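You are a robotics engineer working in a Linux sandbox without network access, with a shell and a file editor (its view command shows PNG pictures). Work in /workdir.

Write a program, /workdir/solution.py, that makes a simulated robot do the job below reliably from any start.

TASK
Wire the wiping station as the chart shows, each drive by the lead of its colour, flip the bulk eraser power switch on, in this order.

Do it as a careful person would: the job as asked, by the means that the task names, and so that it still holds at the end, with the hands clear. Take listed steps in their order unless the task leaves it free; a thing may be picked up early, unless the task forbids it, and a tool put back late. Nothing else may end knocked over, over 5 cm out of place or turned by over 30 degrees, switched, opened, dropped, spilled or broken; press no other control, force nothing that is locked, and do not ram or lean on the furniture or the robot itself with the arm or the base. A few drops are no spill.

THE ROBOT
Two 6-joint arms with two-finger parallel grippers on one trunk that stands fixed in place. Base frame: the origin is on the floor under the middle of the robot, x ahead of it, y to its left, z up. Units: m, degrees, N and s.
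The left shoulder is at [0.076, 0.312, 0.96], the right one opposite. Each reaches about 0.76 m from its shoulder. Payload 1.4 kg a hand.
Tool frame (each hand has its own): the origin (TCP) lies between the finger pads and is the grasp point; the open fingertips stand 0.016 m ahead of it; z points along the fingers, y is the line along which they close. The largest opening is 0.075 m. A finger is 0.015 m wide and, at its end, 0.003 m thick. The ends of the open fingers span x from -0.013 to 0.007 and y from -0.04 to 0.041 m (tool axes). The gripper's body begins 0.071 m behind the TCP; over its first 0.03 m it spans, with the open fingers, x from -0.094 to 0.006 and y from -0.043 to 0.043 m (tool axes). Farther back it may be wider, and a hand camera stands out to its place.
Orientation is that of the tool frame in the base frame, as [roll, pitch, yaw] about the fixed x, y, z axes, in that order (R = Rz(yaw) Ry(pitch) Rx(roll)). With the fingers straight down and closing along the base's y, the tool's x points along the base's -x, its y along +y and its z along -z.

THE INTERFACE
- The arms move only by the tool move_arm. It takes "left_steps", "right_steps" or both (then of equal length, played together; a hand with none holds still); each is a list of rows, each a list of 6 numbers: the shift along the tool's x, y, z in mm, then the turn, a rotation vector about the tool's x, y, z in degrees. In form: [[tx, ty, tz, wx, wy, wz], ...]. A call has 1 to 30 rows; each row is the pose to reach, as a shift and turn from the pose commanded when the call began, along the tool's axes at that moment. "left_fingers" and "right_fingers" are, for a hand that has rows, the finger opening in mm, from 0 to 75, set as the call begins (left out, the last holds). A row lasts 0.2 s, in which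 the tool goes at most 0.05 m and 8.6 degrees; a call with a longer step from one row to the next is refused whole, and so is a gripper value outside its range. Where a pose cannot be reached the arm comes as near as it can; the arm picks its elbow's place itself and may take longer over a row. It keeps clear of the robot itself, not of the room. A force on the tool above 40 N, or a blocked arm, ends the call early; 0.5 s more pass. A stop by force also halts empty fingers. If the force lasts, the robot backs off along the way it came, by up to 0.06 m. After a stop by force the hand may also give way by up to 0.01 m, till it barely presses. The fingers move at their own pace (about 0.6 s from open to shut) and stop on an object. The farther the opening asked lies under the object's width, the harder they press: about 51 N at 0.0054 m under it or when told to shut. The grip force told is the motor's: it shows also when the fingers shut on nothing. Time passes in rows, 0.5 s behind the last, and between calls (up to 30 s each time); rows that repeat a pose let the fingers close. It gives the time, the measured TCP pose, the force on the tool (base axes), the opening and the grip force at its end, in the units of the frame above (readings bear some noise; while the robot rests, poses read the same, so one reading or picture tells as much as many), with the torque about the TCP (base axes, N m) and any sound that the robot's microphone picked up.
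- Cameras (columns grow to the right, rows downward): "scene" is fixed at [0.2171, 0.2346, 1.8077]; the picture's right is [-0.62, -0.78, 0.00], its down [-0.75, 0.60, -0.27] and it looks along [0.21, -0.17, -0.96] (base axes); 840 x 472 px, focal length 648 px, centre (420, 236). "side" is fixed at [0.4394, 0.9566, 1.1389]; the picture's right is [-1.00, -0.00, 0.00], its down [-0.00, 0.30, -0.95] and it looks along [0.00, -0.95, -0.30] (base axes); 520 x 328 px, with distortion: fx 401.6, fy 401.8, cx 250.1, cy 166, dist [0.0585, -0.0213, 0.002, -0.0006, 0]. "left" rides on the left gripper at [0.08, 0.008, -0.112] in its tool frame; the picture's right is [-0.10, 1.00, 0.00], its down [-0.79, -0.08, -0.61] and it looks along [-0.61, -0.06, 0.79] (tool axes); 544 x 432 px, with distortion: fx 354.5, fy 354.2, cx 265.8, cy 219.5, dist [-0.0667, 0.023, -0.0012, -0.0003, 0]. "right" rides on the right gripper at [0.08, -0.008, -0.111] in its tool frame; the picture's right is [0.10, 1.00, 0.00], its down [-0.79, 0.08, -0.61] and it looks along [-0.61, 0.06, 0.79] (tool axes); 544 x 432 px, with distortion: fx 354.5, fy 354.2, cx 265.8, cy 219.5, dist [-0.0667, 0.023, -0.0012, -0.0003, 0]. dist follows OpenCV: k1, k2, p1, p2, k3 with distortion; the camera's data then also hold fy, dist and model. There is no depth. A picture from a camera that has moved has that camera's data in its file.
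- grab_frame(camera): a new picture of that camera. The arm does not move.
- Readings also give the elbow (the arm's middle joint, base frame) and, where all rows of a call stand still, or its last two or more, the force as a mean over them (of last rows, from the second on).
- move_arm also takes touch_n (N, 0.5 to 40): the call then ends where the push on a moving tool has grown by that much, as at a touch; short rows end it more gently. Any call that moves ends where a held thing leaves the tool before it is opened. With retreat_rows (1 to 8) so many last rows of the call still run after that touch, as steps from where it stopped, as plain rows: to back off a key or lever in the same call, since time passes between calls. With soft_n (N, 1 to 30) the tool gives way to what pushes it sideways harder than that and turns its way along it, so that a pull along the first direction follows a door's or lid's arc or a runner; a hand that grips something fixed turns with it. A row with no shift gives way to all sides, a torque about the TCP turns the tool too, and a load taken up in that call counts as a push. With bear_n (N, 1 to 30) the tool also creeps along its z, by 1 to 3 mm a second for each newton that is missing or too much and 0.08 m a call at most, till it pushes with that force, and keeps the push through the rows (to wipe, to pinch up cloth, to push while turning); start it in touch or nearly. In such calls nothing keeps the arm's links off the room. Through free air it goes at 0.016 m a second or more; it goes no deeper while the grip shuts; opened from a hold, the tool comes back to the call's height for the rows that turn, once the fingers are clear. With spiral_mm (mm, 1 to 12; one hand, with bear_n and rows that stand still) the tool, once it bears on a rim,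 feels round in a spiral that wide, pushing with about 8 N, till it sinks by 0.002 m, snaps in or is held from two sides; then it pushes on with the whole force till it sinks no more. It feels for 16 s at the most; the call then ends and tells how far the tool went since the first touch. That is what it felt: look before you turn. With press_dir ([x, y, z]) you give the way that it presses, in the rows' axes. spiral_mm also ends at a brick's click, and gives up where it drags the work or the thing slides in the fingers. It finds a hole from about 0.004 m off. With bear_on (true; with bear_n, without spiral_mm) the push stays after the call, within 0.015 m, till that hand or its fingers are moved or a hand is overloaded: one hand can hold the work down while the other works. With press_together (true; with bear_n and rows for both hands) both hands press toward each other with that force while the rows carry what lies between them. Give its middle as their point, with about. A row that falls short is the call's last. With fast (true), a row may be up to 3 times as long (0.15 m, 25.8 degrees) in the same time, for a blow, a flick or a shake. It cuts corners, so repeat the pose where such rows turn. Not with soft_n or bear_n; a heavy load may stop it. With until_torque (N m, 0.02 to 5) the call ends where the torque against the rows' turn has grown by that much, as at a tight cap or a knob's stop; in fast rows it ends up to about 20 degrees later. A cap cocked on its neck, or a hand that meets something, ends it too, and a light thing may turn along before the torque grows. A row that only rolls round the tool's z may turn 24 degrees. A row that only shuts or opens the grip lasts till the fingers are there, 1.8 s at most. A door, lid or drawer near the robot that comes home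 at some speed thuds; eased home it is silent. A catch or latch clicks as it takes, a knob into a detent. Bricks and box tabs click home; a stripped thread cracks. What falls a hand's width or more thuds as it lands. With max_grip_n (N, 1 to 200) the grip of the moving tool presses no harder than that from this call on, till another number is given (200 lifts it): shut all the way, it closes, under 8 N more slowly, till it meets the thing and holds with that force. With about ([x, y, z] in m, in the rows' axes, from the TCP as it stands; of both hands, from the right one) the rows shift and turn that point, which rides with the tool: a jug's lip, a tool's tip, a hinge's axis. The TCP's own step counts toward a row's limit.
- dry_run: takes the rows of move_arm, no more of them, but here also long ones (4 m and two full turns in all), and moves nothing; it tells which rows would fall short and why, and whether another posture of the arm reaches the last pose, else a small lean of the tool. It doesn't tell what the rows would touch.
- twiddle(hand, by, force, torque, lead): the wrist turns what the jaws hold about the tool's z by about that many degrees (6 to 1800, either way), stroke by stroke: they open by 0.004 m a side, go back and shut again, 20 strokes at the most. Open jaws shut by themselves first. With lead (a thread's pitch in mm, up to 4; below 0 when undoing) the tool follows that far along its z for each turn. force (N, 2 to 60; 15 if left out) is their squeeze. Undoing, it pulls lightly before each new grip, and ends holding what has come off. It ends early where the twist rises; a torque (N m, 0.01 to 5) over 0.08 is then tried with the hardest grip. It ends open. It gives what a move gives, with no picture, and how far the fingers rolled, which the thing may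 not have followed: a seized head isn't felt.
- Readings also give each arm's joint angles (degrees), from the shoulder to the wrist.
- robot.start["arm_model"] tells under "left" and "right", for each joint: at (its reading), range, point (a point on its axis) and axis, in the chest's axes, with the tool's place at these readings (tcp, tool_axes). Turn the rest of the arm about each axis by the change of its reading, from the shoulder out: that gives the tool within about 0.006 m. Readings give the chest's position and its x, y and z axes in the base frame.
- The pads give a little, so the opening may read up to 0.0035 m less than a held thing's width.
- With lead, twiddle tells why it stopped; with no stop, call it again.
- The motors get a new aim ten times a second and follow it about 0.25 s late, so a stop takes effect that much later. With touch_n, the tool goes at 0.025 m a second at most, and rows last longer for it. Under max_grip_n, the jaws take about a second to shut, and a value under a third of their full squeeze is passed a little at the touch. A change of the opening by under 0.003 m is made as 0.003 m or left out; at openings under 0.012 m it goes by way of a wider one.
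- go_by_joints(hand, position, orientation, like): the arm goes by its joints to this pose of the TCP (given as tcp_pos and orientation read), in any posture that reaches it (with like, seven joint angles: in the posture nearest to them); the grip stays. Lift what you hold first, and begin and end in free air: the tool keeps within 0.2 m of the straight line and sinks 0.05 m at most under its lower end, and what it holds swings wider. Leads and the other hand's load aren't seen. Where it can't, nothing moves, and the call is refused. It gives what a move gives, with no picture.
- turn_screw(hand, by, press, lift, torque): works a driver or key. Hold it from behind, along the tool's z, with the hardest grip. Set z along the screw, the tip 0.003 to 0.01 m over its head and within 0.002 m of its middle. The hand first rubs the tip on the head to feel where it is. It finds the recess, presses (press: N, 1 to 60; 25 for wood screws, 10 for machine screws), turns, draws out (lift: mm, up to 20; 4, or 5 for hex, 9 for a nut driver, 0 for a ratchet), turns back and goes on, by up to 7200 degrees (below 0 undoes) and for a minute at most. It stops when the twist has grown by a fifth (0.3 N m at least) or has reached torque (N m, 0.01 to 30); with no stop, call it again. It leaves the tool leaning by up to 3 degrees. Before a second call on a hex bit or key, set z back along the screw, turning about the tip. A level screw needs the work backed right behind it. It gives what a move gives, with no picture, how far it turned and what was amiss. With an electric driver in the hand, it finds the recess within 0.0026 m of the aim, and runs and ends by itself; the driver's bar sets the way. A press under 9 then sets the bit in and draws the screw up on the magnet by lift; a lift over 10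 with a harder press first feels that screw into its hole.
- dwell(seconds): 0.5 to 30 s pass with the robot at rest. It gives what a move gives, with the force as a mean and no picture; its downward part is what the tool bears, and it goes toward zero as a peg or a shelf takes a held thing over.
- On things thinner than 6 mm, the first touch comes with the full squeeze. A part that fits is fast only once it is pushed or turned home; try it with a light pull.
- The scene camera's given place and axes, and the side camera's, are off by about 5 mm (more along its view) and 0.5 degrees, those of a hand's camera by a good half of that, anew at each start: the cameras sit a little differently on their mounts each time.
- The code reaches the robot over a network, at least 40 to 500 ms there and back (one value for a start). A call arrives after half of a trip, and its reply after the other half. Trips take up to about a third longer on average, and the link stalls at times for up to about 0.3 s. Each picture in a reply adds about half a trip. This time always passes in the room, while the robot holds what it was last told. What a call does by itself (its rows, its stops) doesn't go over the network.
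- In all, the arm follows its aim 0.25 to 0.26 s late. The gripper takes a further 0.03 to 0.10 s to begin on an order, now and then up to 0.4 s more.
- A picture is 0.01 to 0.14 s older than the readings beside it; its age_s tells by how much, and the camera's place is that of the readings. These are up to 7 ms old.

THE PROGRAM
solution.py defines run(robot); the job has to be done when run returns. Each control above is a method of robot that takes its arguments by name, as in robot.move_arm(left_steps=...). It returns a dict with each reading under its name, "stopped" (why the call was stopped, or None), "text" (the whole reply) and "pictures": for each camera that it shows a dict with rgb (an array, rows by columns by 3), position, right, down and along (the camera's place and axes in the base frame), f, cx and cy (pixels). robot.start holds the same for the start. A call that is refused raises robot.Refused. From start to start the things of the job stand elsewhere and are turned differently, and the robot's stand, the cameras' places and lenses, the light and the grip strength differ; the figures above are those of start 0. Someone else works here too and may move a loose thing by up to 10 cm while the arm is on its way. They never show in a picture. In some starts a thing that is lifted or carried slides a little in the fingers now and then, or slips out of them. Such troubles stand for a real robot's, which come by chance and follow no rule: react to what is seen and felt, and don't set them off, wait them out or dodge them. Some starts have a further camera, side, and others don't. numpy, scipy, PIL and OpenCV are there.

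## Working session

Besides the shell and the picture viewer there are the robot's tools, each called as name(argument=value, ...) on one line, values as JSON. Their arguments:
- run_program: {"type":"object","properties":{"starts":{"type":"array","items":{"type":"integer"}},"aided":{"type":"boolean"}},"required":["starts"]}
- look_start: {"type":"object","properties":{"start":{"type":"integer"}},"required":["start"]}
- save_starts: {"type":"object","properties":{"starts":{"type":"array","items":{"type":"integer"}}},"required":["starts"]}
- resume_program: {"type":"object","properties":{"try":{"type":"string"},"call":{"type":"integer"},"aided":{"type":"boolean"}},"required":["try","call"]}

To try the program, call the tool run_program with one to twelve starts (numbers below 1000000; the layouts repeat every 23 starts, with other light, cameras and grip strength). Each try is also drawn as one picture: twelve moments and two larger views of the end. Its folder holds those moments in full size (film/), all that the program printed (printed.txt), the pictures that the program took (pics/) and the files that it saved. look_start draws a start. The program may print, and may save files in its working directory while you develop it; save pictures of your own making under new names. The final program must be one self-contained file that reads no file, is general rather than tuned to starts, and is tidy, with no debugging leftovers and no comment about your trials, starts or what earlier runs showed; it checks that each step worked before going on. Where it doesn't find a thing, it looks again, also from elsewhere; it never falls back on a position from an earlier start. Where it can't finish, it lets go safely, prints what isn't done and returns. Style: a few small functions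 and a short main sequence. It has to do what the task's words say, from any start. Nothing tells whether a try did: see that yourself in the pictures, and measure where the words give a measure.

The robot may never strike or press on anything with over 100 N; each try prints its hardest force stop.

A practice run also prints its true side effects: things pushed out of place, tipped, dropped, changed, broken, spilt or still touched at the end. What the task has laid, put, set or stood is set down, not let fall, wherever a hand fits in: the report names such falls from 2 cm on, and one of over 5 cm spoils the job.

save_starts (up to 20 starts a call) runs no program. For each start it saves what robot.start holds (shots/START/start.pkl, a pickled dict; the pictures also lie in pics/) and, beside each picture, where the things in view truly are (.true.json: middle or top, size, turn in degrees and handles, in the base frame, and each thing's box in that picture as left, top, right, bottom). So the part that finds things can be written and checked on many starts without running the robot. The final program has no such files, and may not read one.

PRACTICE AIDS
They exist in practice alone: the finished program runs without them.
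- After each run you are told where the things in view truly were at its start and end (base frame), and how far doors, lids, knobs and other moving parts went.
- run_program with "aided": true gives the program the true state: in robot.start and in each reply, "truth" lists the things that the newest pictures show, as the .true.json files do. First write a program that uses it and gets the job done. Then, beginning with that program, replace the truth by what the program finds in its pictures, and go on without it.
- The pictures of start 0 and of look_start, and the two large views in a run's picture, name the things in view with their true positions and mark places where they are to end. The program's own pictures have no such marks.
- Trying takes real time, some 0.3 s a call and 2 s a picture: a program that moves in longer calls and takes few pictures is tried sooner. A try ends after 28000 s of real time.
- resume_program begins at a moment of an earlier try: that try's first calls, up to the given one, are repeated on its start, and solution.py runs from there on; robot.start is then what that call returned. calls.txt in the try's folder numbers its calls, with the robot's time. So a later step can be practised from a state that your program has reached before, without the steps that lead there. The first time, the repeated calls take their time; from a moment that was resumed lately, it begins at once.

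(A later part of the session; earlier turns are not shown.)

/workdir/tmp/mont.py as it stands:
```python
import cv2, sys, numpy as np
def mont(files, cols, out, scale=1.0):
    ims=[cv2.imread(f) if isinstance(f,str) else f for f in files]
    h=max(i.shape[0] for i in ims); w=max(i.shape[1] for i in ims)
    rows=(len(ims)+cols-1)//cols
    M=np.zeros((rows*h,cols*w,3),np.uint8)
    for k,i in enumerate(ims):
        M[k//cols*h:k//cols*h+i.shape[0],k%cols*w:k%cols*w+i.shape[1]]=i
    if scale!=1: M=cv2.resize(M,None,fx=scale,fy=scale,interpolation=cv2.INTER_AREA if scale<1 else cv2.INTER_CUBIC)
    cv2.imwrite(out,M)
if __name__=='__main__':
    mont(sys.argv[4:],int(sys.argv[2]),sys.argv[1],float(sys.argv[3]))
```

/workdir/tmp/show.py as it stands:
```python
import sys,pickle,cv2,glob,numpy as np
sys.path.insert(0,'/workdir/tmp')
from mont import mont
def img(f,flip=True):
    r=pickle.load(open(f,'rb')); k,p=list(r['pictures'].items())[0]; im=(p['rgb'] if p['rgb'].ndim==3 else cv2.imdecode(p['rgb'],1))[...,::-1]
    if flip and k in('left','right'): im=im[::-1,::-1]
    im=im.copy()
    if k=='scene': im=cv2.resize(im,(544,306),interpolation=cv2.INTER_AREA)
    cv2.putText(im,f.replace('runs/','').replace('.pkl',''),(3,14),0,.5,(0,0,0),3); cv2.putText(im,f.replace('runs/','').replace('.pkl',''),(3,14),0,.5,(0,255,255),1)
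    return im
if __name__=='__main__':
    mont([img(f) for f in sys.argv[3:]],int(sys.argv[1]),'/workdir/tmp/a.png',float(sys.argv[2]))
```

run_program(starts=[46,47,48,49,50,51,52,53,54,55,56,57], aided=false)

```text
start 46: the program ran to its end; ended at 1027 s after 465 calls; force stops 0; side effects: none; picture: runs/028_start46/film.png
truly, at the start (base frame, m): red drive lead middle [0.563, 0.369, 0.743]; red drive plug middle [0.567, 0.264, 0.745], turned -164.0 degrees; red drive plug middle [0.615, 0.277, 0.745], turned -164.0 degrees; yellow drive lead middle [0.392, 0.395, 0.743]; yellow drive plug middle [0.383, 0.289, 0.745], turned -172.0 degrees; yellow drive plug middle [0.432, 0.297, 0.745], turned -172.0 degrees; green drive lead middle [0.453, 0.286, 0.743]; green drive plug middle [0.382, 0.205, 0.745], turned -178.0 degrees; green drive plug middle [0.432, 0.206, 0.745], turned -178.0 degrees; blue drive lead middle [0.476, -0.345, 0.743]; blue drive plug middle [0.451, -0.242, 0.745], turned 0.0 degrees; blue drive plug middle [0.501, -0.242, 0.745], turned 0.0 degrees; white drive lead middle [0.407, -0.271, 0.743]; white drive plug middle [0.374, -0.17, 0.745], turned 4.0 degrees; white drive plug middle [0.424, -0.167, 0.745], turned 4.0 degrees; orange drive lead middle [0.477, -0.259, 0.747]
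truly, at the end (base frame, m): red drive lead middle [0.568, 0.089, 0.885]; red drive plug middle [0.589, 0.16, 0.857], turned 89.0 degrees; red drive plug middle [0.48, 0.067, 0.781], turned 84.0 degrees; yellow drive lead middle [0.569, 0.089, 0.868]; yellow drive plug middle [0.589, 0.116, 0.857], turned 90.0 degrees; yellow drive plug middle [0.487, 0.143, 0.781], turned 83.0 degrees; green drive lead middle [0.555, 0.007, 0.828]; green drive plug middle [0.589, 0.072, 0.857], turned -91.0 degrees; green drive plug middle [0.474, -0.008, 0.781], turned 86.0 degrees; blue drive lead middle [0.567, 0.093, 0.885]; blue drive plug middle [0.588, 0.028, 0.857], turned 90.0 degrees; blue drive plug middle [0.484, 0.106, 0.781], turned 84.0 degrees; white drive lead middle [0.55, 0.013, 0.869]; white drive plug middle [0.588, -0.016, 0.858], turned 91.0 degrees; white drive plug middle [0.471, -0.046, 0.781], turned 87.0 degrees; orange drive lead middle [0.559, 0.014, 0.887]

start 47: the program ran to its end; ended at 895 s after 430 calls; force stops 0; side effects: none; picture: runs/028_start47/film.png
truly, at the start (base frame, m): red drive lead middle [0.468, 0.415, 0.744]; red drive plug middle [0.456, 0.31, 0.745], turned -172.0 degrees; red drive plug middle [0.506, 0.317, 0.745], turned -173.0 degrees; yellow drive lead middle [0.385, 0.336, 0.743]; yellow drive plug middle [0.36, 0.233, 0.745], turned 180.0 degrees; yellow drive plug middle [0.41, 0.233, 0.745], turned 180.0 degrees; green drive lead middle [0.501, 0.346, 0.743]; green drive plug middle [0.475, 0.244, 0.745], turned 179.0 degrees; green drive plug middle [0.525, 0.244, 0.745], turned 179.0 degrees; blue drive lead middle [0.606, -0.21, 0.744]; blue drive plug middle [0.615, -0.104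, 0.745], turned -17.0 degrees; blue drive plug middle [0.662, -0.122, 0.745], turned -19.0 degrees; white drive lead middle [0.415, -0.297, 0.743]; white drive plug middle [0.377, -0.199, 0.745], turned 7.0 degrees; white drive plug middle [0.427, -0.192, 0.745], turned 7.0 degrees; orange drive lead middle [0.551, -0.244, 0.743]
truly, at the end (base frame, m): red drive lead middle [0.533, 0.105, 0.883]; red drive plug middle [0.559, 0.179, 0.857], turned 93.0 degrees; red drive plug middle [0.442, 0.083, 0.781], turned 100.0 degrees; yellow drive lead middle [0.52, 0.104, 0.859]; yellow drive plug middle [0.562, 0.135, 0.857], turned 92.0 degrees; yellow drive plug middle [0.428, 0.157, 0.781], turned 99.0 degrees; green drive lead middle [0.541, 0.024, 0.888]; green drive plug middle [0.564, 0.092, 0.857], turned 92.0 degrees; green drive plug middle [0.456, 0.008, 0.781], turned 101.0 degrees; blue drive lead middle [0.51, 0.036, 0.837]; blue drive plug middle [0.436, 0.12, 0.781], turned 99.0 degrees; blue drive plug middle [0.567, 0.048, 0.857], turned 91.0 degrees; white drive lead middle [0.564, -0.045, 0.835]; white drive plug middle [0.464, -0.028, 0.782], turned 101.0 degrees; white drive plug middle [0.569, 0.003, 0.857], turned 91.0 degrees; orange drive lead middle [0.523, -0.044, 0.839]

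start 48: the program ran to its end; ended at 1402 s after 685 calls; force stops 13, the hardest at 40 N; side effects: none; picture: runs/028_start48/film.png
truly, at the start (base frame, m): red drive lead middle [0.711, 0.342, 0.743]; red drive plug middle [0.643, 0.261, 0.745], turned 154.0 degrees; red drive plug middle [0.688, 0.238, 0.745], turned 154.0 degrees; yellow drive lead middle [0.331, 0.212, 0.742]; yellow drive plug middle [0.351, 0.109, 0.745], turned -155.0 degrees; yellow drive plug middle [0.396, 0.129, 0.745], turned -155.0 degrees; green drive lead middle [0.464, 0.334, 0.743]; green drive plug middle [0.488, 0.231, 0.745], turned -153.0 degrees; green drive plug middle [0.533, 0.253, 0.745], turned -153.0 degrees; blue drive lead middle [0.483, -0.321, 0.744]; blue drive plug middle [0.457, -0.218, 0.745], turned 1.0 degrees; blue drive plug middle [0.507, -0.218, 0.745], turned 0.0 degrees; white drive lead middle [0.367, -0.188, 0.743]; white drive plug middle [0.337, -0.087, 0.745], turned 2.0 degrees; white drive plug middle [0.387, -0.085, 0.745], turned 2.0 degrees; orange drive lead middle [0.462, -0.248, 0.743]
truly, at the end (base frame, m): red drive lead middle [0.562, 0.131, 0.826]; red drive plug middle [0.594, 0.165, 0.857], turned -96.0 degrees; red drive plug middle [0.48, 0.077, 0.781], turned -88.0 degrees; yellow drive lead middle [0.552, 0.097, 0.873]; yellow drive plug middle [0.59, 0.121, 0.857], turned 84.0 degrees; yellow drive plug middle [0.478, 0.152, 0.781], turned 89.0 degrees; green drive lead middle [0.578, 0.011, 0.868]; green drive plug middle [0.587, 0.077, 0.857], turned 85.0 degrees; green drive plug middle [0.481, 0.001, 0.781], turned 89.0 degrees; blue drive lead middle [0.536, 0.02, 0.846]; blue drive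 plug middle [0.583, 0.033, 0.857], turned -96.0 degrees; blue drive plug middle [0.479, 0.114, 0.781], turned -90.0 degrees; white drive lead middle [0.555, -0.072, 0.878]; white drive plug middle [0.483, -0.037, 0.781], turned 91.0 degrees; white drive plug middle [0.58, -0.009, 0.858], turned 85.0 degrees; orange drive lead middle [0.565, 0.016, 0.89]

start 49: the program ran to its end; ended at 876 s after 442 calls; force stops 0; side effects: none; picture: runs/028_start49/film.png
truly, at the start (base frame, m): red drive lead middle [0.568, 0.417, 0.743]; red drive plug middle [0.542, 0.315, 0.745], turned 180.0 degrees; red drive plug middle [0.592, 0.315, 0.745], turned 180.0 degrees; yellow drive lead middle [0.393, 0.347, 0.744]; yellow drive plug middle [0.346, 0.25, 0.745], turned 165.0 degrees; yellow drive plug middle [0.397, 0.244, 0.745], turned 165.0 degrees; green drive lead middle [0.447, 0.4, 0.743]; green drive plug middle [0.451, 0.301, 0.746], turned -159.0 degrees; green drive plug middle [0.499, 0.303, 0.745], turned -163.0 degrees; blue drive lead middle [0.659, -0.221, 0.743]; blue drive plug middle [0.586, -0.144, 0.745], turned 30.0 degrees; blue drive plug middle [0.629, -0.119, 0.745], turned 30.0 degrees; white drive lead middle [0.385, -0.27, 0.743]; white drive plug middle [0.351, -0.17, 0.745], turned 5.0 degrees; white drive plug middle [0.401, -0.166, 0.745], turned 5.0 degrees; orange drive lead middle [0.492, -0.229, 0.743]
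truly, at the end (base frame, m): red drive lead middle [0.556, 0.098, 0.882]; red drive plug middle [0.576, 0.17, 0.857], turned 84.0 degrees; red drive plug middle [0.467, 0.086, 0.781], turned 90.0 degrees; yellow drive lead middle [0.538, 0.101, 0.873]; yellow drive plug middle [0.571, 0.128, 0.857], turned 84.0 degrees; yellow drive plug middle [0.467, 0.162, 0.781], turned 88.0 degrees; green drive lead middle [0.545, 0.021, 0.891]; green drive plug middle [0.567, 0.084, 0.857], turned 86.0 degrees; green drive plug middle [0.467, 0.01, 0.781], turned 90.0 degrees; blue drive lead middle [0.511, 0.028, 0.846]; blue drive plug middle [0.467, 0.123, 0.781], turned 89.0 degrees; blue drive plug middle [0.563, 0.04, 0.857], turned 83.0 degrees; white drive lead middle [0.557, -0.055, 0.838]; white drive plug middle [0.468, -0.028, 0.781], turned 89.0 degrees; white drive plug middle [0.559, -0.004, 0.857], turned 83.0 degrees; orange drive lead middle [0.552, 0.026, 0.877]

start 50: the program ran to its end; ended at 1014 s after 489 calls; force stops 0; side effects: none; picture: runs/028_start50/film.png
truly, at the start (base frame, m): red drive lead middle [0.599, 0.374, 0.743]; red drive plug middle [0.564, 0.275, 0.745], turned 174.0 degrees; red drive plug middle [0.614, 0.27, 0.745], turned 174.0 degrees; yellow drive lead middle [0.393, 0.376, 0.743]; yellow drive plug middle [0.361, 0.275, 0.745], turned 176.0 degrees; yellow drive plug middle [0.411, 0.272, 0.745], turned 176.0 degrees; green drive lead middle [0.481, 0.391, 0.743]; green drive plug middle [0.458, 0.288, 0.745], turned -180.0 degrees; green drive plug middle [0.508, 0.289, 0.745], turned -180.0 degrees; blue drive lead middle [0.607, -0.291, 0.743]; blue drive plug middle [0.578,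 -0.19, 0.745], turned 3.0 degrees; blue drive plug middle [0.628, -0.188, 0.745], turned 3.0 degrees; white drive lead middle [0.35, -0.23, 0.743]; white drive plug middle [0.343, -0.125, 0.745], turned -10.0 degrees; white drive plug middle [0.393, -0.134, 0.745], turned -10.0 degrees; orange drive lead middle [0.514, -0.268, 0.743]
truly, at the end (base frame, m): red drive lead middle [0.565, 0.087, 0.876]; red drive plug middle [0.575, 0.157, 0.857], turned 95.0 degrees; red drive plug middle [0.474, 0.073, 0.781], turned 88.0 degrees; yellow drive lead middle [0.56, 0.089, 0.853]; yellow drive plug middle [0.581, 0.113, 0.857], turned 96.0 degrees; yellow drive plug middle [0.477, 0.15, 0.781], turned 86.0 degrees; green drive lead middle [0.526, 0.09, 0.848]; green drive plug middle [0.472, -0.002, 0.781], turned 90.0 degrees; green drive plug middle [0.585, 0.069, 0.857], turned 98.0 degrees; blue drive lead middle [0.561, 0.095, 0.888]; blue drive plug middle [0.589, 0.025, 0.857], turned 97.0 degrees; blue drive plug middle [0.475, 0.112, 0.781], turned 88.0 degrees; white drive lead middle [0.555, -0.085, 0.861]; white drive plug middle [0.594, -0.018, 0.857], turned -85.0 degrees; white drive plug middle [0.471, -0.04, 0.781], turned -92.0 degrees; orange drive lead middle [0.571, 0.018, 0.877]

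start 51: the program ran to its end; ended at 873 s after 462 calls; force stops 0; side effects: none; picture: runs/028_start51/film.png
truly, at the start (base frame, m): red drive lead middle [0.634, 0.377, 0.743]; red drive plug middle [0.621, 0.272, 0.745], turned -173.0 degrees; red drive plug middle [0.671, 0.278, 0.745], turned -173.0 degrees; yellow drive lead middle [0.418, 0.391, 0.743]; yellow drive plug middle [0.368, 0.298, 0.745], turned 165.0 degrees; yellow drive plug middle [0.416, 0.286, 0.745], turned 165.0 degrees; green drive lead middle [0.501, 0.372, 0.743]; green drive plug middle [0.475, 0.269, 0.745], turned 179.0 degrees; green drive plug middle [0.525, 0.269, 0.745], turned 179.0 degrees; blue drive lead middle [0.6, -0.276, 0.743]; blue drive plug middle [0.572, -0.174, 0.745], turned 2.0 degrees; blue drive plug middle [0.622, -0.173, 0.745], turned 2.0 degrees; white drive lead middle [0.403, -0.28, 0.743]; white drive plug middle [0.392, -0.175, 0.745], turned -8.0 degrees; white drive plug middle [0.442, -0.181, 0.745], turned -8.0 degrees; orange drive lead middle [0.521, -0.275, 0.743]
truly, at the end (base frame, m): red drive lead middle [0.541, 0.084, 0.888]; red drive plug middle [0.561, 0.166, 0.857], turned 97.0 degrees; red drive plug middle [0.467, 0.086, 0.781], turned 93.0 degrees; yellow drive lead middle [0.54, 0.098, 0.866]; yellow drive plug middle [0.566, 0.122, 0.857], turned 96.0 degrees; yellow drive plug middle [0.464, 0.162, 0.781], turned 90.0 degrees; green drive lead middle [0.558, 0.016, 0.879]; green drive plug middle [0.572, 0.079, 0.857], turned 96.0 degrees; green drive plug middle [0.469, 0.01, 0.781], turned 91.0 degrees; blue drive lead middle [0.522, 0.029, 0.844]; blue drive plug middle [0.465, 0.124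, 0.781], turned 90.0 degrees; blue drive plug middle [0.577, 0.035, 0.857], turned 95.0 degrees; white drive lead middle [0.566, -0.057, 0.834]; white drive plug middle [0.47, -0.027, 0.781], turned 91.0 degrees; white drive plug middle [0.583, -0.009, 0.857], turned 95.0 degrees; orange drive lead middle [0.563, 0.027, 0.877]

start 52: the program ran to its end; ended at 1293 s after 554 calls; force stops 1, the hardest at 40 N; side effects: none; picture: runs/028_start52/film.png
truly, at the start (base frame, m): red drive lead middle [0.655, 0.339, 0.743]; red drive plug middle [0.641, 0.235, 0.745], turned -174.0 degrees; red drive plug middle [0.691, 0.24, 0.745], turned -174.0 degrees; yellow drive lead middle [0.398, 0.319, 0.743]; yellow drive plug middle [0.369, 0.217, 0.745], turned 178.0 degrees; yellow drive plug middle [0.419, 0.215, 0.745], turned 178.0 degrees; green drive lead middle [0.491, 0.382, 0.743]; green drive plug middle [0.501, 0.277, 0.745], turned -161.0 degrees; green drive plug middle [0.548, 0.294, 0.745], turned -161.0 degrees; blue drive lead middle [0.637, -0.227, 0.743]; blue drive plug middle [0.639, -0.122, 0.745], turned -15.0 degrees; blue drive plug middle [0.687, -0.134, 0.745], turned -15.0 degrees; white drive lead middle [0.398, -0.263, 0.743]; white drive plug middle [0.392, -0.158, 0.745], turned -11.0 degrees; white drive plug middle [0.441, -0.167, 0.745], turned -11.0 degrees; orange drive lead middle [0.486, -0.271, 0.743]
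truly, at the end (base frame, m): red drive lead middle [0.55, 0.09, 0.878]; red drive plug middle [0.564, 0.164, 0.857], turned 96.0 degrees; red drive plug middle [0.462, 0.078, 0.781], turned 89.0 degrees; yellow drive lead middle [0.548, 0.094, 0.854]; yellow drive plug middle [0.57, 0.119, 0.857], turned 97.0 degrees; yellow drive plug middle [0.461, 0.153, 0.781], turned 88.0 degrees; green drive lead middle [0.565, 0.011, 0.864]; green drive plug middle [0.576, 0.077, 0.857], turned 97.0 degrees; green drive plug middle [0.462, 0.002, 0.781], turned 88.0 degrees; blue drive lead middle [0.522, 0.025, 0.847]; blue drive plug middle [0.582, 0.033, 0.857], turned -83.0 degrees; blue drive plug middle [0.462, 0.116, 0.781], turned -89.0 degrees; white drive lead middle [0.551, -0.075, 0.864]; white drive plug middle [0.463, -0.036, 0.781], turned 90.0 degrees; white drive plug middle [0.587, -0.011, 0.857], turned 96.0 degrees; orange drive lead middle [0.558, 0.023, 0.881]

start 53: the program ran to its end; ended at 949 s after 435 calls; force stops 0; side effects: none; picture: runs/028_start53/film.png
truly, at the start (base frame, m): red drive lead middle [0.629, 0.344, 0.743]; red drive plug middle [0.574, 0.253, 0.745], turned 163.0 degrees; red drive plug middle [0.622, 0.238, 0.745], turned 163.0 degrees; yellow drive lead middle [0.354, 0.38, 0.743]; yellow drive plug middle [0.365, 0.275, 0.745], turned -160.0 degrees; yellow drive plug middle [0.412, 0.292, 0.745], turned -160.0 degrees; green drive lead middle [0.473, 0.394, 0.743]; green drive plug middle [0.453, 0.29, 0.745], turned -177.0 degrees; green drive plug middle [0.503, 0.292, 0.745], turned -177.0 degrees; blue drive lead middle [0.56, -0.248, 0.743]; blue drive plug middle [0.579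, -0.144, 0.745], turned -24.0 degrees; blue drive plug middle [0.624, -0.165, 0.745], turned -25.0 degrees; white drive lead middle [0.386, -0.269, 0.743]; white drive plug middle [0.358, -0.168, 0.745], turned 1.0 degrees; white drive plug middle [0.408, -0.166, 0.745], turned 1.0 degrees; orange drive lead middle [0.517, -0.284, 0.744]
truly, at the end (base frame, m): red drive lead middle [0.528, 0.083, 0.888]; red drive plug middle [0.554, 0.151, 0.857], turned 90.0 degrees; red drive plug middle [0.445, 0.068, 0.781], turned 95.0 degrees; yellow drive lead middle [0.518, 0.083, 0.869]; yellow drive plug middle [0.44, 0.143, 0.781], turned -87.0 degrees; yellow drive plug middle [0.554, 0.107, 0.857], turned -90.0 degrees; green drive lead middle [0.537, 0.0, 0.882]; green drive plug middle [0.554, 0.063, 0.857], turned 89.0 degrees; green drive plug middle [0.451, -0.008, 0.781], turned 94.0 degrees; blue drive lead middle [0.513, 0.013, 0.835]; blue drive plug middle [0.443, 0.105, 0.781], turned 93.0 degrees; blue drive plug middle [0.554, 0.019, 0.857], turned 88.0 degrees; white drive lead middle [0.546, -0.076, 0.836]; white drive plug middle [0.454, -0.046, 0.781], turned 94.0 degrees; white drive plug middle [0.554, -0.025, 0.857], turned 89.0 degrees; orange drive lead middle [0.517, -0.061, 0.828]

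start 54: the program ran to its end; ended at 1186 s after 550 calls; force stops 0; side effects: none; picture: runs/028_start54/film.png
truly, at the start (base frame, m): red drive lead middle [0.612, 0.388, 0.743]; red drive plug middle [0.59, 0.284, 0.745], turned -178.0 degrees; red drive plug middle [0.64, 0.286, 0.745], turned -178.0 degrees; yellow drive lead middle [0.372, 0.386, 0.743]; yellow drive plug middle [0.391, 0.283, 0.745], turned -156.0 degrees; yellow drive plug middle [0.436, 0.303, 0.745], turned -156.0 degrees; green drive lead middle [0.485, 0.353, 0.743]; green drive plug middle [0.49, 0.247, 0.745], turned -164.0 degrees; green drive plug middle [0.538, 0.261, 0.745], turned -164.0 degrees; blue drive lead middle [0.637, -0.307, 0.743]; blue drive plug middle [0.579, -0.219, 0.745], turned 19.0 degrees; blue drive plug middle [0.626, -0.202, 0.745], turned 19.0 degrees; white drive lead middle [0.408, -0.255, 0.744]; white drive plug middle [0.379, -0.154, 0.745], turned 7.0 degrees; white drive plug middle [0.415, -0.153, 0.745], turned 8.0 degrees; orange drive lead middle [0.466, -0.243, 0.744]
truly, at the end (base frame, m): red drive lead middle [0.556, 0.099, 0.886]; red drive plug middle [0.568, 0.17, 0.857], turned 97.0 degrees; red drive plug middle [0.474, 0.081, 0.781], turned 90.0 degrees; yellow drive lead middle [0.553, 0.102, 0.863]; yellow drive plug middle [0.574, 0.126, 0.857], turned 96.0 degrees; yellow drive plug middle [0.473, 0.158, 0.781], turned 89.0 degrees; green drive lead middle [0.569, 0.017, 0.871]; green drive plug middle [0.579, 0.083, 0.857], turned 96.0 degrees; green drive plug middle [0.476, 0.006, 0.781], turned 89.0 degrees; blue drive lead middle [0.537, 0.029, 0.849]; blue drive plug middle [0.474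, 0.119, 0.781], turned 90.0 degrees; blue drive plug middle [0.584, 0.039, 0.857], turned 95.0 degrees; white drive lead middle [0.573, -0.061, 0.841]; white drive plug middle [0.477, -0.032, 0.781], turned 90.0 degrees; white drive plug middle [0.59, -0.004, 0.857], turned 97.0 degrees; orange drive lead middle [0.553, 0.01, 0.897]

start 55: the program ran to its end; ended at 1020 s after 465 calls; force stops 0; side effects: none; picture: runs/028_start55/film.png
truly, at the start (base frame, m): red drive lead middle [0.594, 0.37, 0.743]; red drive plug middle [0.573, 0.267, 0.745], turned -178.0 degrees; red drive plug middle [0.623, 0.269, 0.745], turned -178.0 degrees; yellow drive lead middle [0.38, 0.331, 0.743]; yellow drive plug middle [0.381, 0.225, 0.745], turned -166.0 degrees; yellow drive plug middle [0.43, 0.237, 0.745], turned -166.0 degrees; green drive lead middle [0.51, 0.383, 0.743]; green drive plug middle [0.476, 0.283, 0.745], turned 174.0 degrees; green drive plug middle [0.525, 0.278, 0.745], turned 174.0 degrees; blue drive lead middle [0.599, -0.249, 0.743]; blue drive plug middle [0.612, -0.145, 0.745], turned -21.0 degrees; blue drive plug middle [0.659, -0.162, 0.745], turned -21.0 degrees; white drive lead middle [0.371, -0.237, 0.743]; white drive plug middle [0.348, -0.134, 0.745], turned -1.0 degrees; white drive plug middle [0.398, -0.135, 0.745], turned -1.0 degrees; orange drive lead middle [0.485, -0.278, 0.743]
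truly, at the end (base frame, m): red drive lead middle [0.548, 0.105, 0.89]; red drive plug middle [0.582, 0.168, 0.857], turned 95.0 degrees; red drive plug middle [0.463, 0.094, 0.781], turned 95.0 degrees; yellow drive lead middle [0.542, 0.103, 0.862]; yellow drive plug middle [0.585, 0.125, 0.857], turned 94.0 degrees; yellow drive plug middle [0.457, 0.169, 0.781], turned 93.0 degrees; green drive lead middle [0.557, 0.022, 0.886]; green drive plug middle [0.589, 0.081, 0.858], turned 95.0 degrees; green drive plug middle [0.469, 0.018, 0.781], turned 94.0 degrees; blue drive lead middle [0.538, 0.036, 0.846]; blue drive plug middle [0.46, 0.131, 0.781], turned 93.0 degrees; blue drive plug middle [0.593, 0.037, 0.857], turned 93.0 degrees; white drive lead middle [0.562, -0.063, 0.858]; white drive plug middle [0.596, -0.007, 0.857], turned -86.0 degrees; white drive plug middle [0.473, -0.02, 0.781], turned -86.0 degrees; orange drive lead middle [0.568, 0.034, 0.871]

start 56: the program ran to its end; ended at 886 s after 459 calls; force stops 2, the hardest at 40 N; side effects: none; picture: runs/028_start56/film.png
truly, at the start (base frame, m): red drive lead middle [0.604, 0.366, 0.743]; red drive plug middle [0.582, 0.263, 0.745], turned -179.0 degrees; red drive plug middle [0.631, 0.264, 0.745], turned -179.0 degrees; yellow drive lead middle [0.349, 0.296, 0.743]; yellow drive plug middle [0.34, 0.191, 0.745], turned -172.0 degrees; yellow drive plug middle [0.389, 0.199, 0.745], turned -172.0 degrees; green drive lead middle [0.403, 0.382, 0.743]; green drive plug middle [0.4, 0.277, 0.745], turned -168.0 degrees; green drive plug middle [0.449, 0.287, 0.745], turned -168.0 degrees; blue drive lead middle [0.613, -0.275, 0.743]; blue drive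 plug middle [0.619, -0.17, 0.745], turned -17.0 degrees; blue drive plug middle [0.667, -0.185, 0.745], turned -17.0 degrees; white drive lead middle [0.352, -0.228, 0.743]; white drive plug middle [0.366, -0.124, 0.745], turned -22.0 degrees; white drive plug middle [0.412, -0.142, 0.745], turned -22.0 degrees; orange drive lead middle [0.539, -0.232, 0.743]
truly, at the end (base frame, m): red drive lead middle [0.546, 0.114, 0.888]; red drive plug middle [0.567, 0.178, 0.857], turned 92.0 degrees; red drive plug middle [0.464, 0.106, 0.781], turned 90.0 degrees; yellow drive lead middle [0.543, 0.199, 0.85]; yellow drive plug middle [0.462, 0.182, 0.781], turned -91.0 degrees; yellow drive plug middle [0.568, 0.135, 0.857], turned -89.0 degrees; green drive lead middle [0.554, 0.027, 0.873]; green drive plug middle [0.465, 0.03, 0.781], turned -91.0 degrees; green drive plug middle [0.57, 0.09, 0.857], turned -88.0 degrees; blue drive lead middle [0.515, 0.046, 0.854]; blue drive plug middle [0.463, 0.144, 0.781], turned 91.0 degrees; blue drive plug middle [0.572, 0.047, 0.857], turned 91.0 degrees; white drive lead middle [0.561, -0.043, 0.836]; white drive plug middle [0.574, 0.002, 0.857], turned -89.0 degrees; white drive plug middle [0.467, -0.008, 0.781], turned -89.0 degrees; orange drive lead middle [0.548, 0.04, 0.889]

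start 57: the program ran to its end; ended at 1402 s after 633 calls; force stops 0; side effects: wiping blue lead is still touched; picture: runs/028_start57/film.png
truly, at the start (base frame, m): red drive lead middle [0.686, 0.324, 0.743]; red drive plug middle [0.607, 0.254, 0.745], turned 145.0 degrees; red drive plug middle [0.648, 0.226, 0.745], turned 145.0 degrees; yellow drive lead middle [0.422, 0.319, 0.743]; yellow drive plug middle [0.352, 0.24, 0.745], turned 152.0 degrees; yellow drive plug middle [0.396, 0.217, 0.745], turned 152.0 degrees; green drive lead middle [0.532, 0.337, 0.743]; green drive plug middle [0.508, 0.234, 0.745], turned -180.0 degrees; green drive plug middle [0.558, 0.234, 0.745], turned -180.0 degrees; blue drive lead middle [0.599, -0.313, 0.743]; blue drive plug middle [0.583, -0.215, 0.746], turned -7.0 degrees; blue drive plug middle [0.621, -0.208, 0.745], turned 0.0 degrees; white drive lead middle [0.371, -0.287, 0.743]; white drive plug middle [0.377, -0.182, 0.745], turned -17.0 degrees; white drive plug middle [0.425, -0.197, 0.745], turned -17.0 degrees; orange drive lead middle [0.543, -0.294, 0.744]
truly, at the end (base frame, m): red drive lead middle [0.526, 0.069, 0.876]; red drive plug middle [0.553, 0.142, 0.857], turned 92.0 degrees; red drive plug middle [0.44, 0.072, 0.781], turned 97.0 degrees; yellow drive lead middle [0.516, 0.077, 0.854]; yellow drive plug middle [0.555, 0.098, 0.857], turned 93.0 degrees; yellow drive plug middle [0.432, 0.147, 0.781], turned 97.0 degrees; green drive lead middle [0.534, -0.003, 0.887]; green drive plug middle [0.558, 0.054, 0.857], turned 92.0 degrees; green drive plug middle [0.449, -0.004, 0.781], turned 97.0 degrees; blue drive lead middle [0.399, 0.04, 1.006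]; blue drive plug middle [0.382, 0.059, 0.983], turned -59.0 degrees; blue drive plug middle [0.419, 0.069, 0.876], turned -49.0 degrees; white drive lead middle [0.549, -0.078, 0.834]; white drive plug middle [0.455, -0.042, 0.781], turned 96.0 degrees; white drive plug middle [0.563, -0.033, 0.857], turned 92.0 degrees; orange drive lead middle [0.511, -0.064, 0.838]
```

```bash
cd /workdir; python3 tmp/sum.py runs/028_start* | sed -E 's/EVENT#[0-9]+:[0-9]+ /E:/g; s/ stopped in row//g; s/: the force on the tool[a-z ]*//g' | cut -c1-420
```

```text
028_start46 t1027 
  #28 t40 yel/l p2.1 [2]C15.9 [4]C15.9 gldS! gldldS! 
  #92 t196 gre/l p2.3 [2]C16.1 C16.2 P [4]C16.2 glldS! glllldS! 
  #166 t370 red/l p2.0 [2]C16.3 P [6]C16.2 gldS! gllldS! 
  #241 t540 whi/r p2.3 [2]C16.4 [2]C16.7 [2]C16.2 C16.1 gldS! gldS! 
  #311 t698 ora/r* p1.6 LAY#319 
  #326 t723 ora/r p2.3 [2]C16.1 [2]C15.9 C16.1 gldS! gldS! 
  #386 t857 blu/r p2.2 [2]C16.2 [2]C16.1 glllldS! glldS! SWITCH#463:8 click 0.00761873680170
028_start47 t895 
  #28 t37 whi/r p1.8 [2]C16.6 [2]C15.8 [2]C16.2 gldS! gldS! 
  #95 t190 blu/r p1.8 [2]C16.2 C16.2 P [6]C16.2 C16.2 gldS! gldS! 
  #169 t362 ora/r p1.8 [2]C16.2 C16.2 [4]C15.8 gldS! gldSS! 
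  #241 t509 yel/l p1.8 [2]C16.2 [2]C16.2 gldS! gldS! 
  #297 t627 red/l p1.8 [2]C16.2 [2]C15.8 gldSS! gllldS! 
  #359 t756 gre/l p1.8 [2]C16.2 [2]C16.2 gldS! gldS! SWITCH#428:8 click 0.00763501214808
028_start48 t1402 
  #28 t39 gre/l p1.9 [2]C16.1 C16.1 C16.1 C16.1 [2]C16.3 glldS! glldS! 
  #100 t192 red/l p0.0 
  #114 t214 red/l E:pinch 1 (left hand): the force on the too E:touch_table 5 (left hand): the force on t E:touch_table 5 (left hand): the force on t E:touch_table 6 (left hand): the force on t E:pinch 3 (left hand): the force on the too p0.0 
  #135 t244 red/l E:pinch 2 (left hand): the force on the too p2.1 E:pinch 4 (left hand): the force on the too [14]LAY#178 
  #185 t387 red/l E:pinch 1 (left hand): the force on the too E:touch_table 5 (left hand): the force on t E:touch_table 5 (left hand): the force on t E:touch_table 7 (left hand): the force on t E:pinch 3 (left hand): the force on the too p0.0 
  #206 t417 red/l p1.7 P [4]C16.1 C15.4 C16.0 [2]C15.6 C15.8 C15.8 C16.3 gldSS! glllldS! 
  #296 t602 yel/l* p1.7 LAY#307 
  #314 t629 yel/l p2.1 [2]C16.1 C16.1 C16.1 C16.3 [4]C16.1 C16.1 [2]C16.1 C16.1 C16.1 gldSSS! gllllldl PULL#418 glldS! 
  #440 t891 blu/r p1.7 [2]C16.1 [2]C16.1 C16.3 C16.1 C16.1 glldS! glldlllS! 
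  #518 t1058 ora/r p2.1 [2]C16.1 C16.3 [2]C16.1 C16.3 glllldS! gllldSS! 
  #594 t1222 whi/r E:touch_table 4 (right hand): the force on  p2.1 [2]C16.1 C16.1 C15.6 C16.1 [2]C16.1 glllldS! gldS! SWITCH#683:8 click 0.00772608775911
028_start49 t876 
  #28 t35 whi/r p2.0 [2]C16.5 [2]C16.0 [4]C16.0 gldS! gldS! 
  #99 t193 ora/r p2.0 [2]C16.0 [2]C16.0 gldS! glldS! 
  #158 t315 blu/r p1.0 [2]C16.0 [2]C16.0 gldS! glllllldS! 
  #229 t456 red/l p2.0 [2]C16.0 [2]C16.5 [2]C16.5 C16.5 gldS! glllldS! 
  #305 t610 yel/l p2.0 [2]C16.3 [2]C16.0 gldS! gldS! 
  #361 t723 gre/l p2.0 [2]C16.0 [2]C16.5 [2]C16.5 gldS! gldS! SWITCH#440:8 click 0.00792807897706
028_start50 t1014 
  #28 t38 yel/l p2.0 [2]C16.2 [2]C16.1 C16.1 glldS! gllldlldS! 
  #100 t196 gre/l p2.2 [4]C16.2 [2]C16.1 C16.2 gldS! glldS! 
  #166 t350 red/l p2.2 [2]C16.4 [2]C16.2 glldS! gllldS! 
  #233 t488 ora/r p2.0 [4]C16.1 C16.2 [2]C16.1 glllldS! gldS! 
  #303 t642 blu/r p2.0 [4]C16.1 C16.2 [2]C16.2 gllldS! glldS! 
  #373 t794 whi/r* p2.2 LAY#381 
  #388 t822 whi/r* p2.0 LAY#396 
  #403 t847 whi/r* p1.5 LAY#411 
  #418 t870 whi/r p2.2 [2]C16.1 [2]C16.1 gldS! gldS! SWITCH#487:8 click 0.00739961035174
028_start51 t873 
  #28 t34 whi/r p1.8 [2]C16.3 C16.3 [2]C16.1 C16.3 gldS! gldS! 
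  #92 t163 ora/r p1.8 [2]C16.1 C16.1 [2]C16.1 gld gldS! 
  #151 t281 blu/r p2.0 [2]C16.1 [2]C16.1 gldS! gllldS! 
  #216 t409 yel/l p2.0 [2]C16.1 [2]C16.3 glldSS! glldlldS! 
  #284 t542 gre/l p2.0 [2]C16.3 C16.3 [2]C16.3 gldS! gldS! 
  #344 t659 red/l p0.9 SLIPPED#354:left cable 0.0 HANG#354 E:hang_again None thud, thud LAY#357 
  #369 t701 red/r* p1.8 LAY#380 
  #387 t733 red/r p1.3 [2]C16.3 [2]C16.3 gldSS! glldS! SWITCH#460:8 click 0.00778988136328
028_start52 t1293 
  #28 t44 yel/l p1.9 [2]C16.6 [2]C16.3 C16.6 [2]C16.3 [6]C16.0 C16.0 gllldS! gldldS! 
  #129 t310 gre/l p2.2 [2]C16.0 [10]C16.0 glldS! gldS! 
  #204 t494 red/l p0.0 
  #218 t519 red/l p0.0 
  #232 t544 red/l p1.9 [2]C16.3 [6]C16.0 C16.0 glldS! gldS! 
  #307 t719 ora/r p1.9 [2]C16.0 [2]C16.3 glldS! gllldS! 
  #369 t865 whi/r E:touch_table 4 (right hand): the force on  p1.9 [2]C16.0 C16.3 P [4]C16.3 glldS! gldS! 
  #439 t1036 blu/r* p1.3 LAY#447 
  #454 t1063 blu/r* p1.9 LAY#462 
  #469 t1093 blu/r p1.9 [2]C16.0 C16.0 P [4]C16.0 gllldS! gldS! SWITCH#552:8 click 0.00773218081202
028_start53 t949 
  #28 t38 ora/r p2.3 [2]C16.0 [6]C16.4 glldldS! glldS! 
  #101 t215 blu/r p2.3 [4]C16.0 [6]C16.4 gldS! gldS! 
  #170 t391 whi/r p2.3 [2]C16.0 [6]C16.4 gldS! glldS! 
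  #242 t544 yel/l p2.3 [2]C16.0 [2]C16.0 gldSS! gldS! 
  #300 t667 gre/l p2.0 [2]C16.0 [2]C16.4 gldS! glldSSS! 
  #362 t798 red/l p2.0 [2]C16.4 [2]C16.4 glldS! gldS! SWITCH#433:8 click 0.00762908046125
028_start54 t1186 
  #28 t38 yel/l p2.0 [2]C16.0 C16.4 [2]C16.4 C16.0 C16.0 gllldS! gldS! 
  #100 t193 gre/l p2.0 [2]C16.4 C16.4 [2]C16.4 gldS! glldS! 
  #162 t332 red/l p2.0 [2]C16.0 C16.0 [2]C16.0 C16.4 gldS! gldS! 
  #231 t469 blu/r p1.2 [2]C16.0 C16.0 [2]C16.0 gldS! glldS! 
  #293 t598 whi/r p2.0 [2]C16.4 [6]C16.0 gldS! gllldS! 
  #362 t757 ora/r* p1.6 LAY#373 
  #380 t792 ora/r p2.0 P [10]REFUSED#412:go_by_joints present it found no way there; nothing moved REFUSED#414:go_by_joints spot it found no way there; nothing moved [4]C16.0 C18.3 P [4]C16.0 C16.0 C16.4 C16.4 [2]C16.0 C16.0 C16.0 C16.4 [6]C16.4 C16.0 gldS! glldS! SWITCH#546:8 click 0.00754487001530
028_start55 t1020 
  #28 t40 ora/r p1.8 [2]C16.1 [2]C16.1 C16.1 gldS! gllldS! 
  #92 t189 blu/r p1.8 [2]C16.1 [2]C16.1 C16.1 gldS! glldS! 
  #154 t332 whi/r p1.8 [2]C16.3 C16.1 C16.1 [4]C16.1 C16.1 gllldllld PULL#220 glllllldS! glldS! 
  #264 t571 yel/l p1.8 [2]C16.3 [2]C16.3 gldS! glldS! 
  #322 t702 gre/l p2.0 [2]C16.1 [2]C16.1 glldS! glldS! 
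  #382 t838 red/l p1.8 [2]C16.1 C16.1 P [4]C16.1 glldS! gldS! SWITCH#463:8 click 0.00769834611176
028_start56 t886 
  #28 t33 gre/l p2.2 [2]C16.0 [2]C16.3 C16.0 gllldS! glldS! 
  #94 t163 yel/l E:touch_table 4 (left hand): the force on th p2.2 [2]C16.3 C16.3 [2]C16.0 gldS! gllld E:seat 4 (right hand): the force on the tooS! 
  #161 t297 red/l 
  #169 t310 red/l p1.6 [2]C16.3 [2]C16.3 gldlldS! glldS! 
  #238 t446 whi/r p1.9 [4]C16.0 P [4]C16.3 gldS! gldS! 
  #304 t586 ora/r p2.2 [4]C16.0 [2]C16.3 gldS! gldS! 
  #364 t709 blu/r p2.6 
  #378 t730 blu/r p1.6 [2]C0.0 [2]C16.3 [2]C16.3 gldS! gldS! SWITCH#457:8 click 0.00768595168955
028_start57 t1402 
  #28 t38 whi/r p2.0 [2]C16.1 C16.2 [4]C16.1 gldS! glllldS! 
  #99 t203 ora/r p2.2 [2]C16.2 C15.3 C14.1 [2]C16.2 [2]C16.1 glldS! glldS! 
  #182 t386 yel/l p2.1 [2]C16.2 [2]C16.1 glldS! gllldS! 
  #244 t516 gre/l p2.2 [2]C16.2 [2]C16.2 glldS! gldSS! 
  #304 t645 red/l p0.0 
  #318 t668 red/l p1.3 P [6]C16.7 [2]C16.2 C16.5 C16.4 P [4]C16.2 gldS! gllldS! 
  #422 t903 blu/l* p0.0 
  #444 t940 blu/r* p0.0 
  #458 t961 blu/r* p2.1 LAY#466 
  #473 t989 blu/r p0.0 
  #490 t1020 blu/r p1.7 P [4]C16.2 C16.2 P [4]C0.0 [2]C0.0 [2]C0.0 [4]C0.0 [2]C0.0 LAY#583 
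  #595 t1309 blu/l p1.8 P [4]REFUSED#617:go_by_joints catch it found no way there; nothing moved C0.0 [2]C0.0 CAPPED#632
```

```bash
cd /workdir; grep '^plan' runs/028_start57/log.txt; ls runs/028_start57 | grep 'pick_leadB\|srun\|pinch' | tr '\n' ' '; cd runs/028_start57; python3 ../../tmp/show.py 5 0.56 $(ls p*pick_leadB.pkl p*srun.pkl | sort | awk 'NR>=3' | head -20)
```

```text
plan right white [ 0.347  -0.269   0.7575] 0.07600000000000004 0.021 [   6.8 -111.1    0. ]
plan right orange [ 0.509  -0.297   0.7575] 0.08200000000000005 0.04 [  7.6 -68.1   0. ]
plan left yellow [0.389  0.328  0.7575] 0.08000000000000004 0.04 [ 1.9 63.1  0. ]
plan left green [0.5    0.326  0.7575] 0.08000000000000004 0.04 [ 2.5 90.   0. ]
plan left red [0.6446 0.3301 0.7573] 0.08000000000000004 0.04 [ 3.9 40.5 30. ]
plan left red [0.6289 0.3117 0.7573] 0.062000000000000034 0.04 [ 4.  47.4 30. ]
plan left blue [ 0.344  -0.027   0.7575] None 0.009 [  15.4 -137.2    0. ]
plan right blue [0.346  0.004  0.7575] None 0.022 [ 9.7 94.7  0. ]
plan right blue [ 0.368  -0.034   0.7575] None 0.023 [ 10.  138.2   0. ]
plan right blue [ 0.524  -0.218   0.7575] 0.050000000000000024 0.007 [ 10.6 -95.6   0. ]
plan right blue [ 0.515  -0.219   0.7575] 0.052000000000000025 0.008 [ 12.8 -96.4   0. ]
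plan left blue [0.405  0.24   0.7575] 0.08000000000000004 0.04 [  2.  -73.2   0. ]
p029_rpick_leadB.pkl p031_rpinch.pkl p096_srun.pkl p100_rpick_leadB.pkl p102_rpinch.pkl p174_srun.pkl p178_rpick_leadB.pkl p183_lpick_leadB.pkl p185_lpinch.pkl p241_srun.pkl p245_lpick_leadB.pkl p247_lpinch.pkl p301_srun.pkl p305_lpick_leadB.pkl p307_lpinch.pkl p319_lpick_leadB.pkl p321_lpinch.pkl p409_srun.pkl p413_lpick_leadB.pkl p418_rpick_leadB.pkl p423_lpick_leadB.pkl p425_lpinch.pkl p440_lpick_leadB.pkl p445_rpick_leadB.pkl p447_rpinch.pkl p459_rpick_leadB.pkl p461_rpinch.pkl p474_rpick_leadB.pkl p476_rpinch.pkl p491_rpick_leadB.pkl p493_rpinch.pkl p587_srun.pkl p591_rpick_leadB.pkl p596_lpick_leadB.pkl p598_lpinch.pkl 
```

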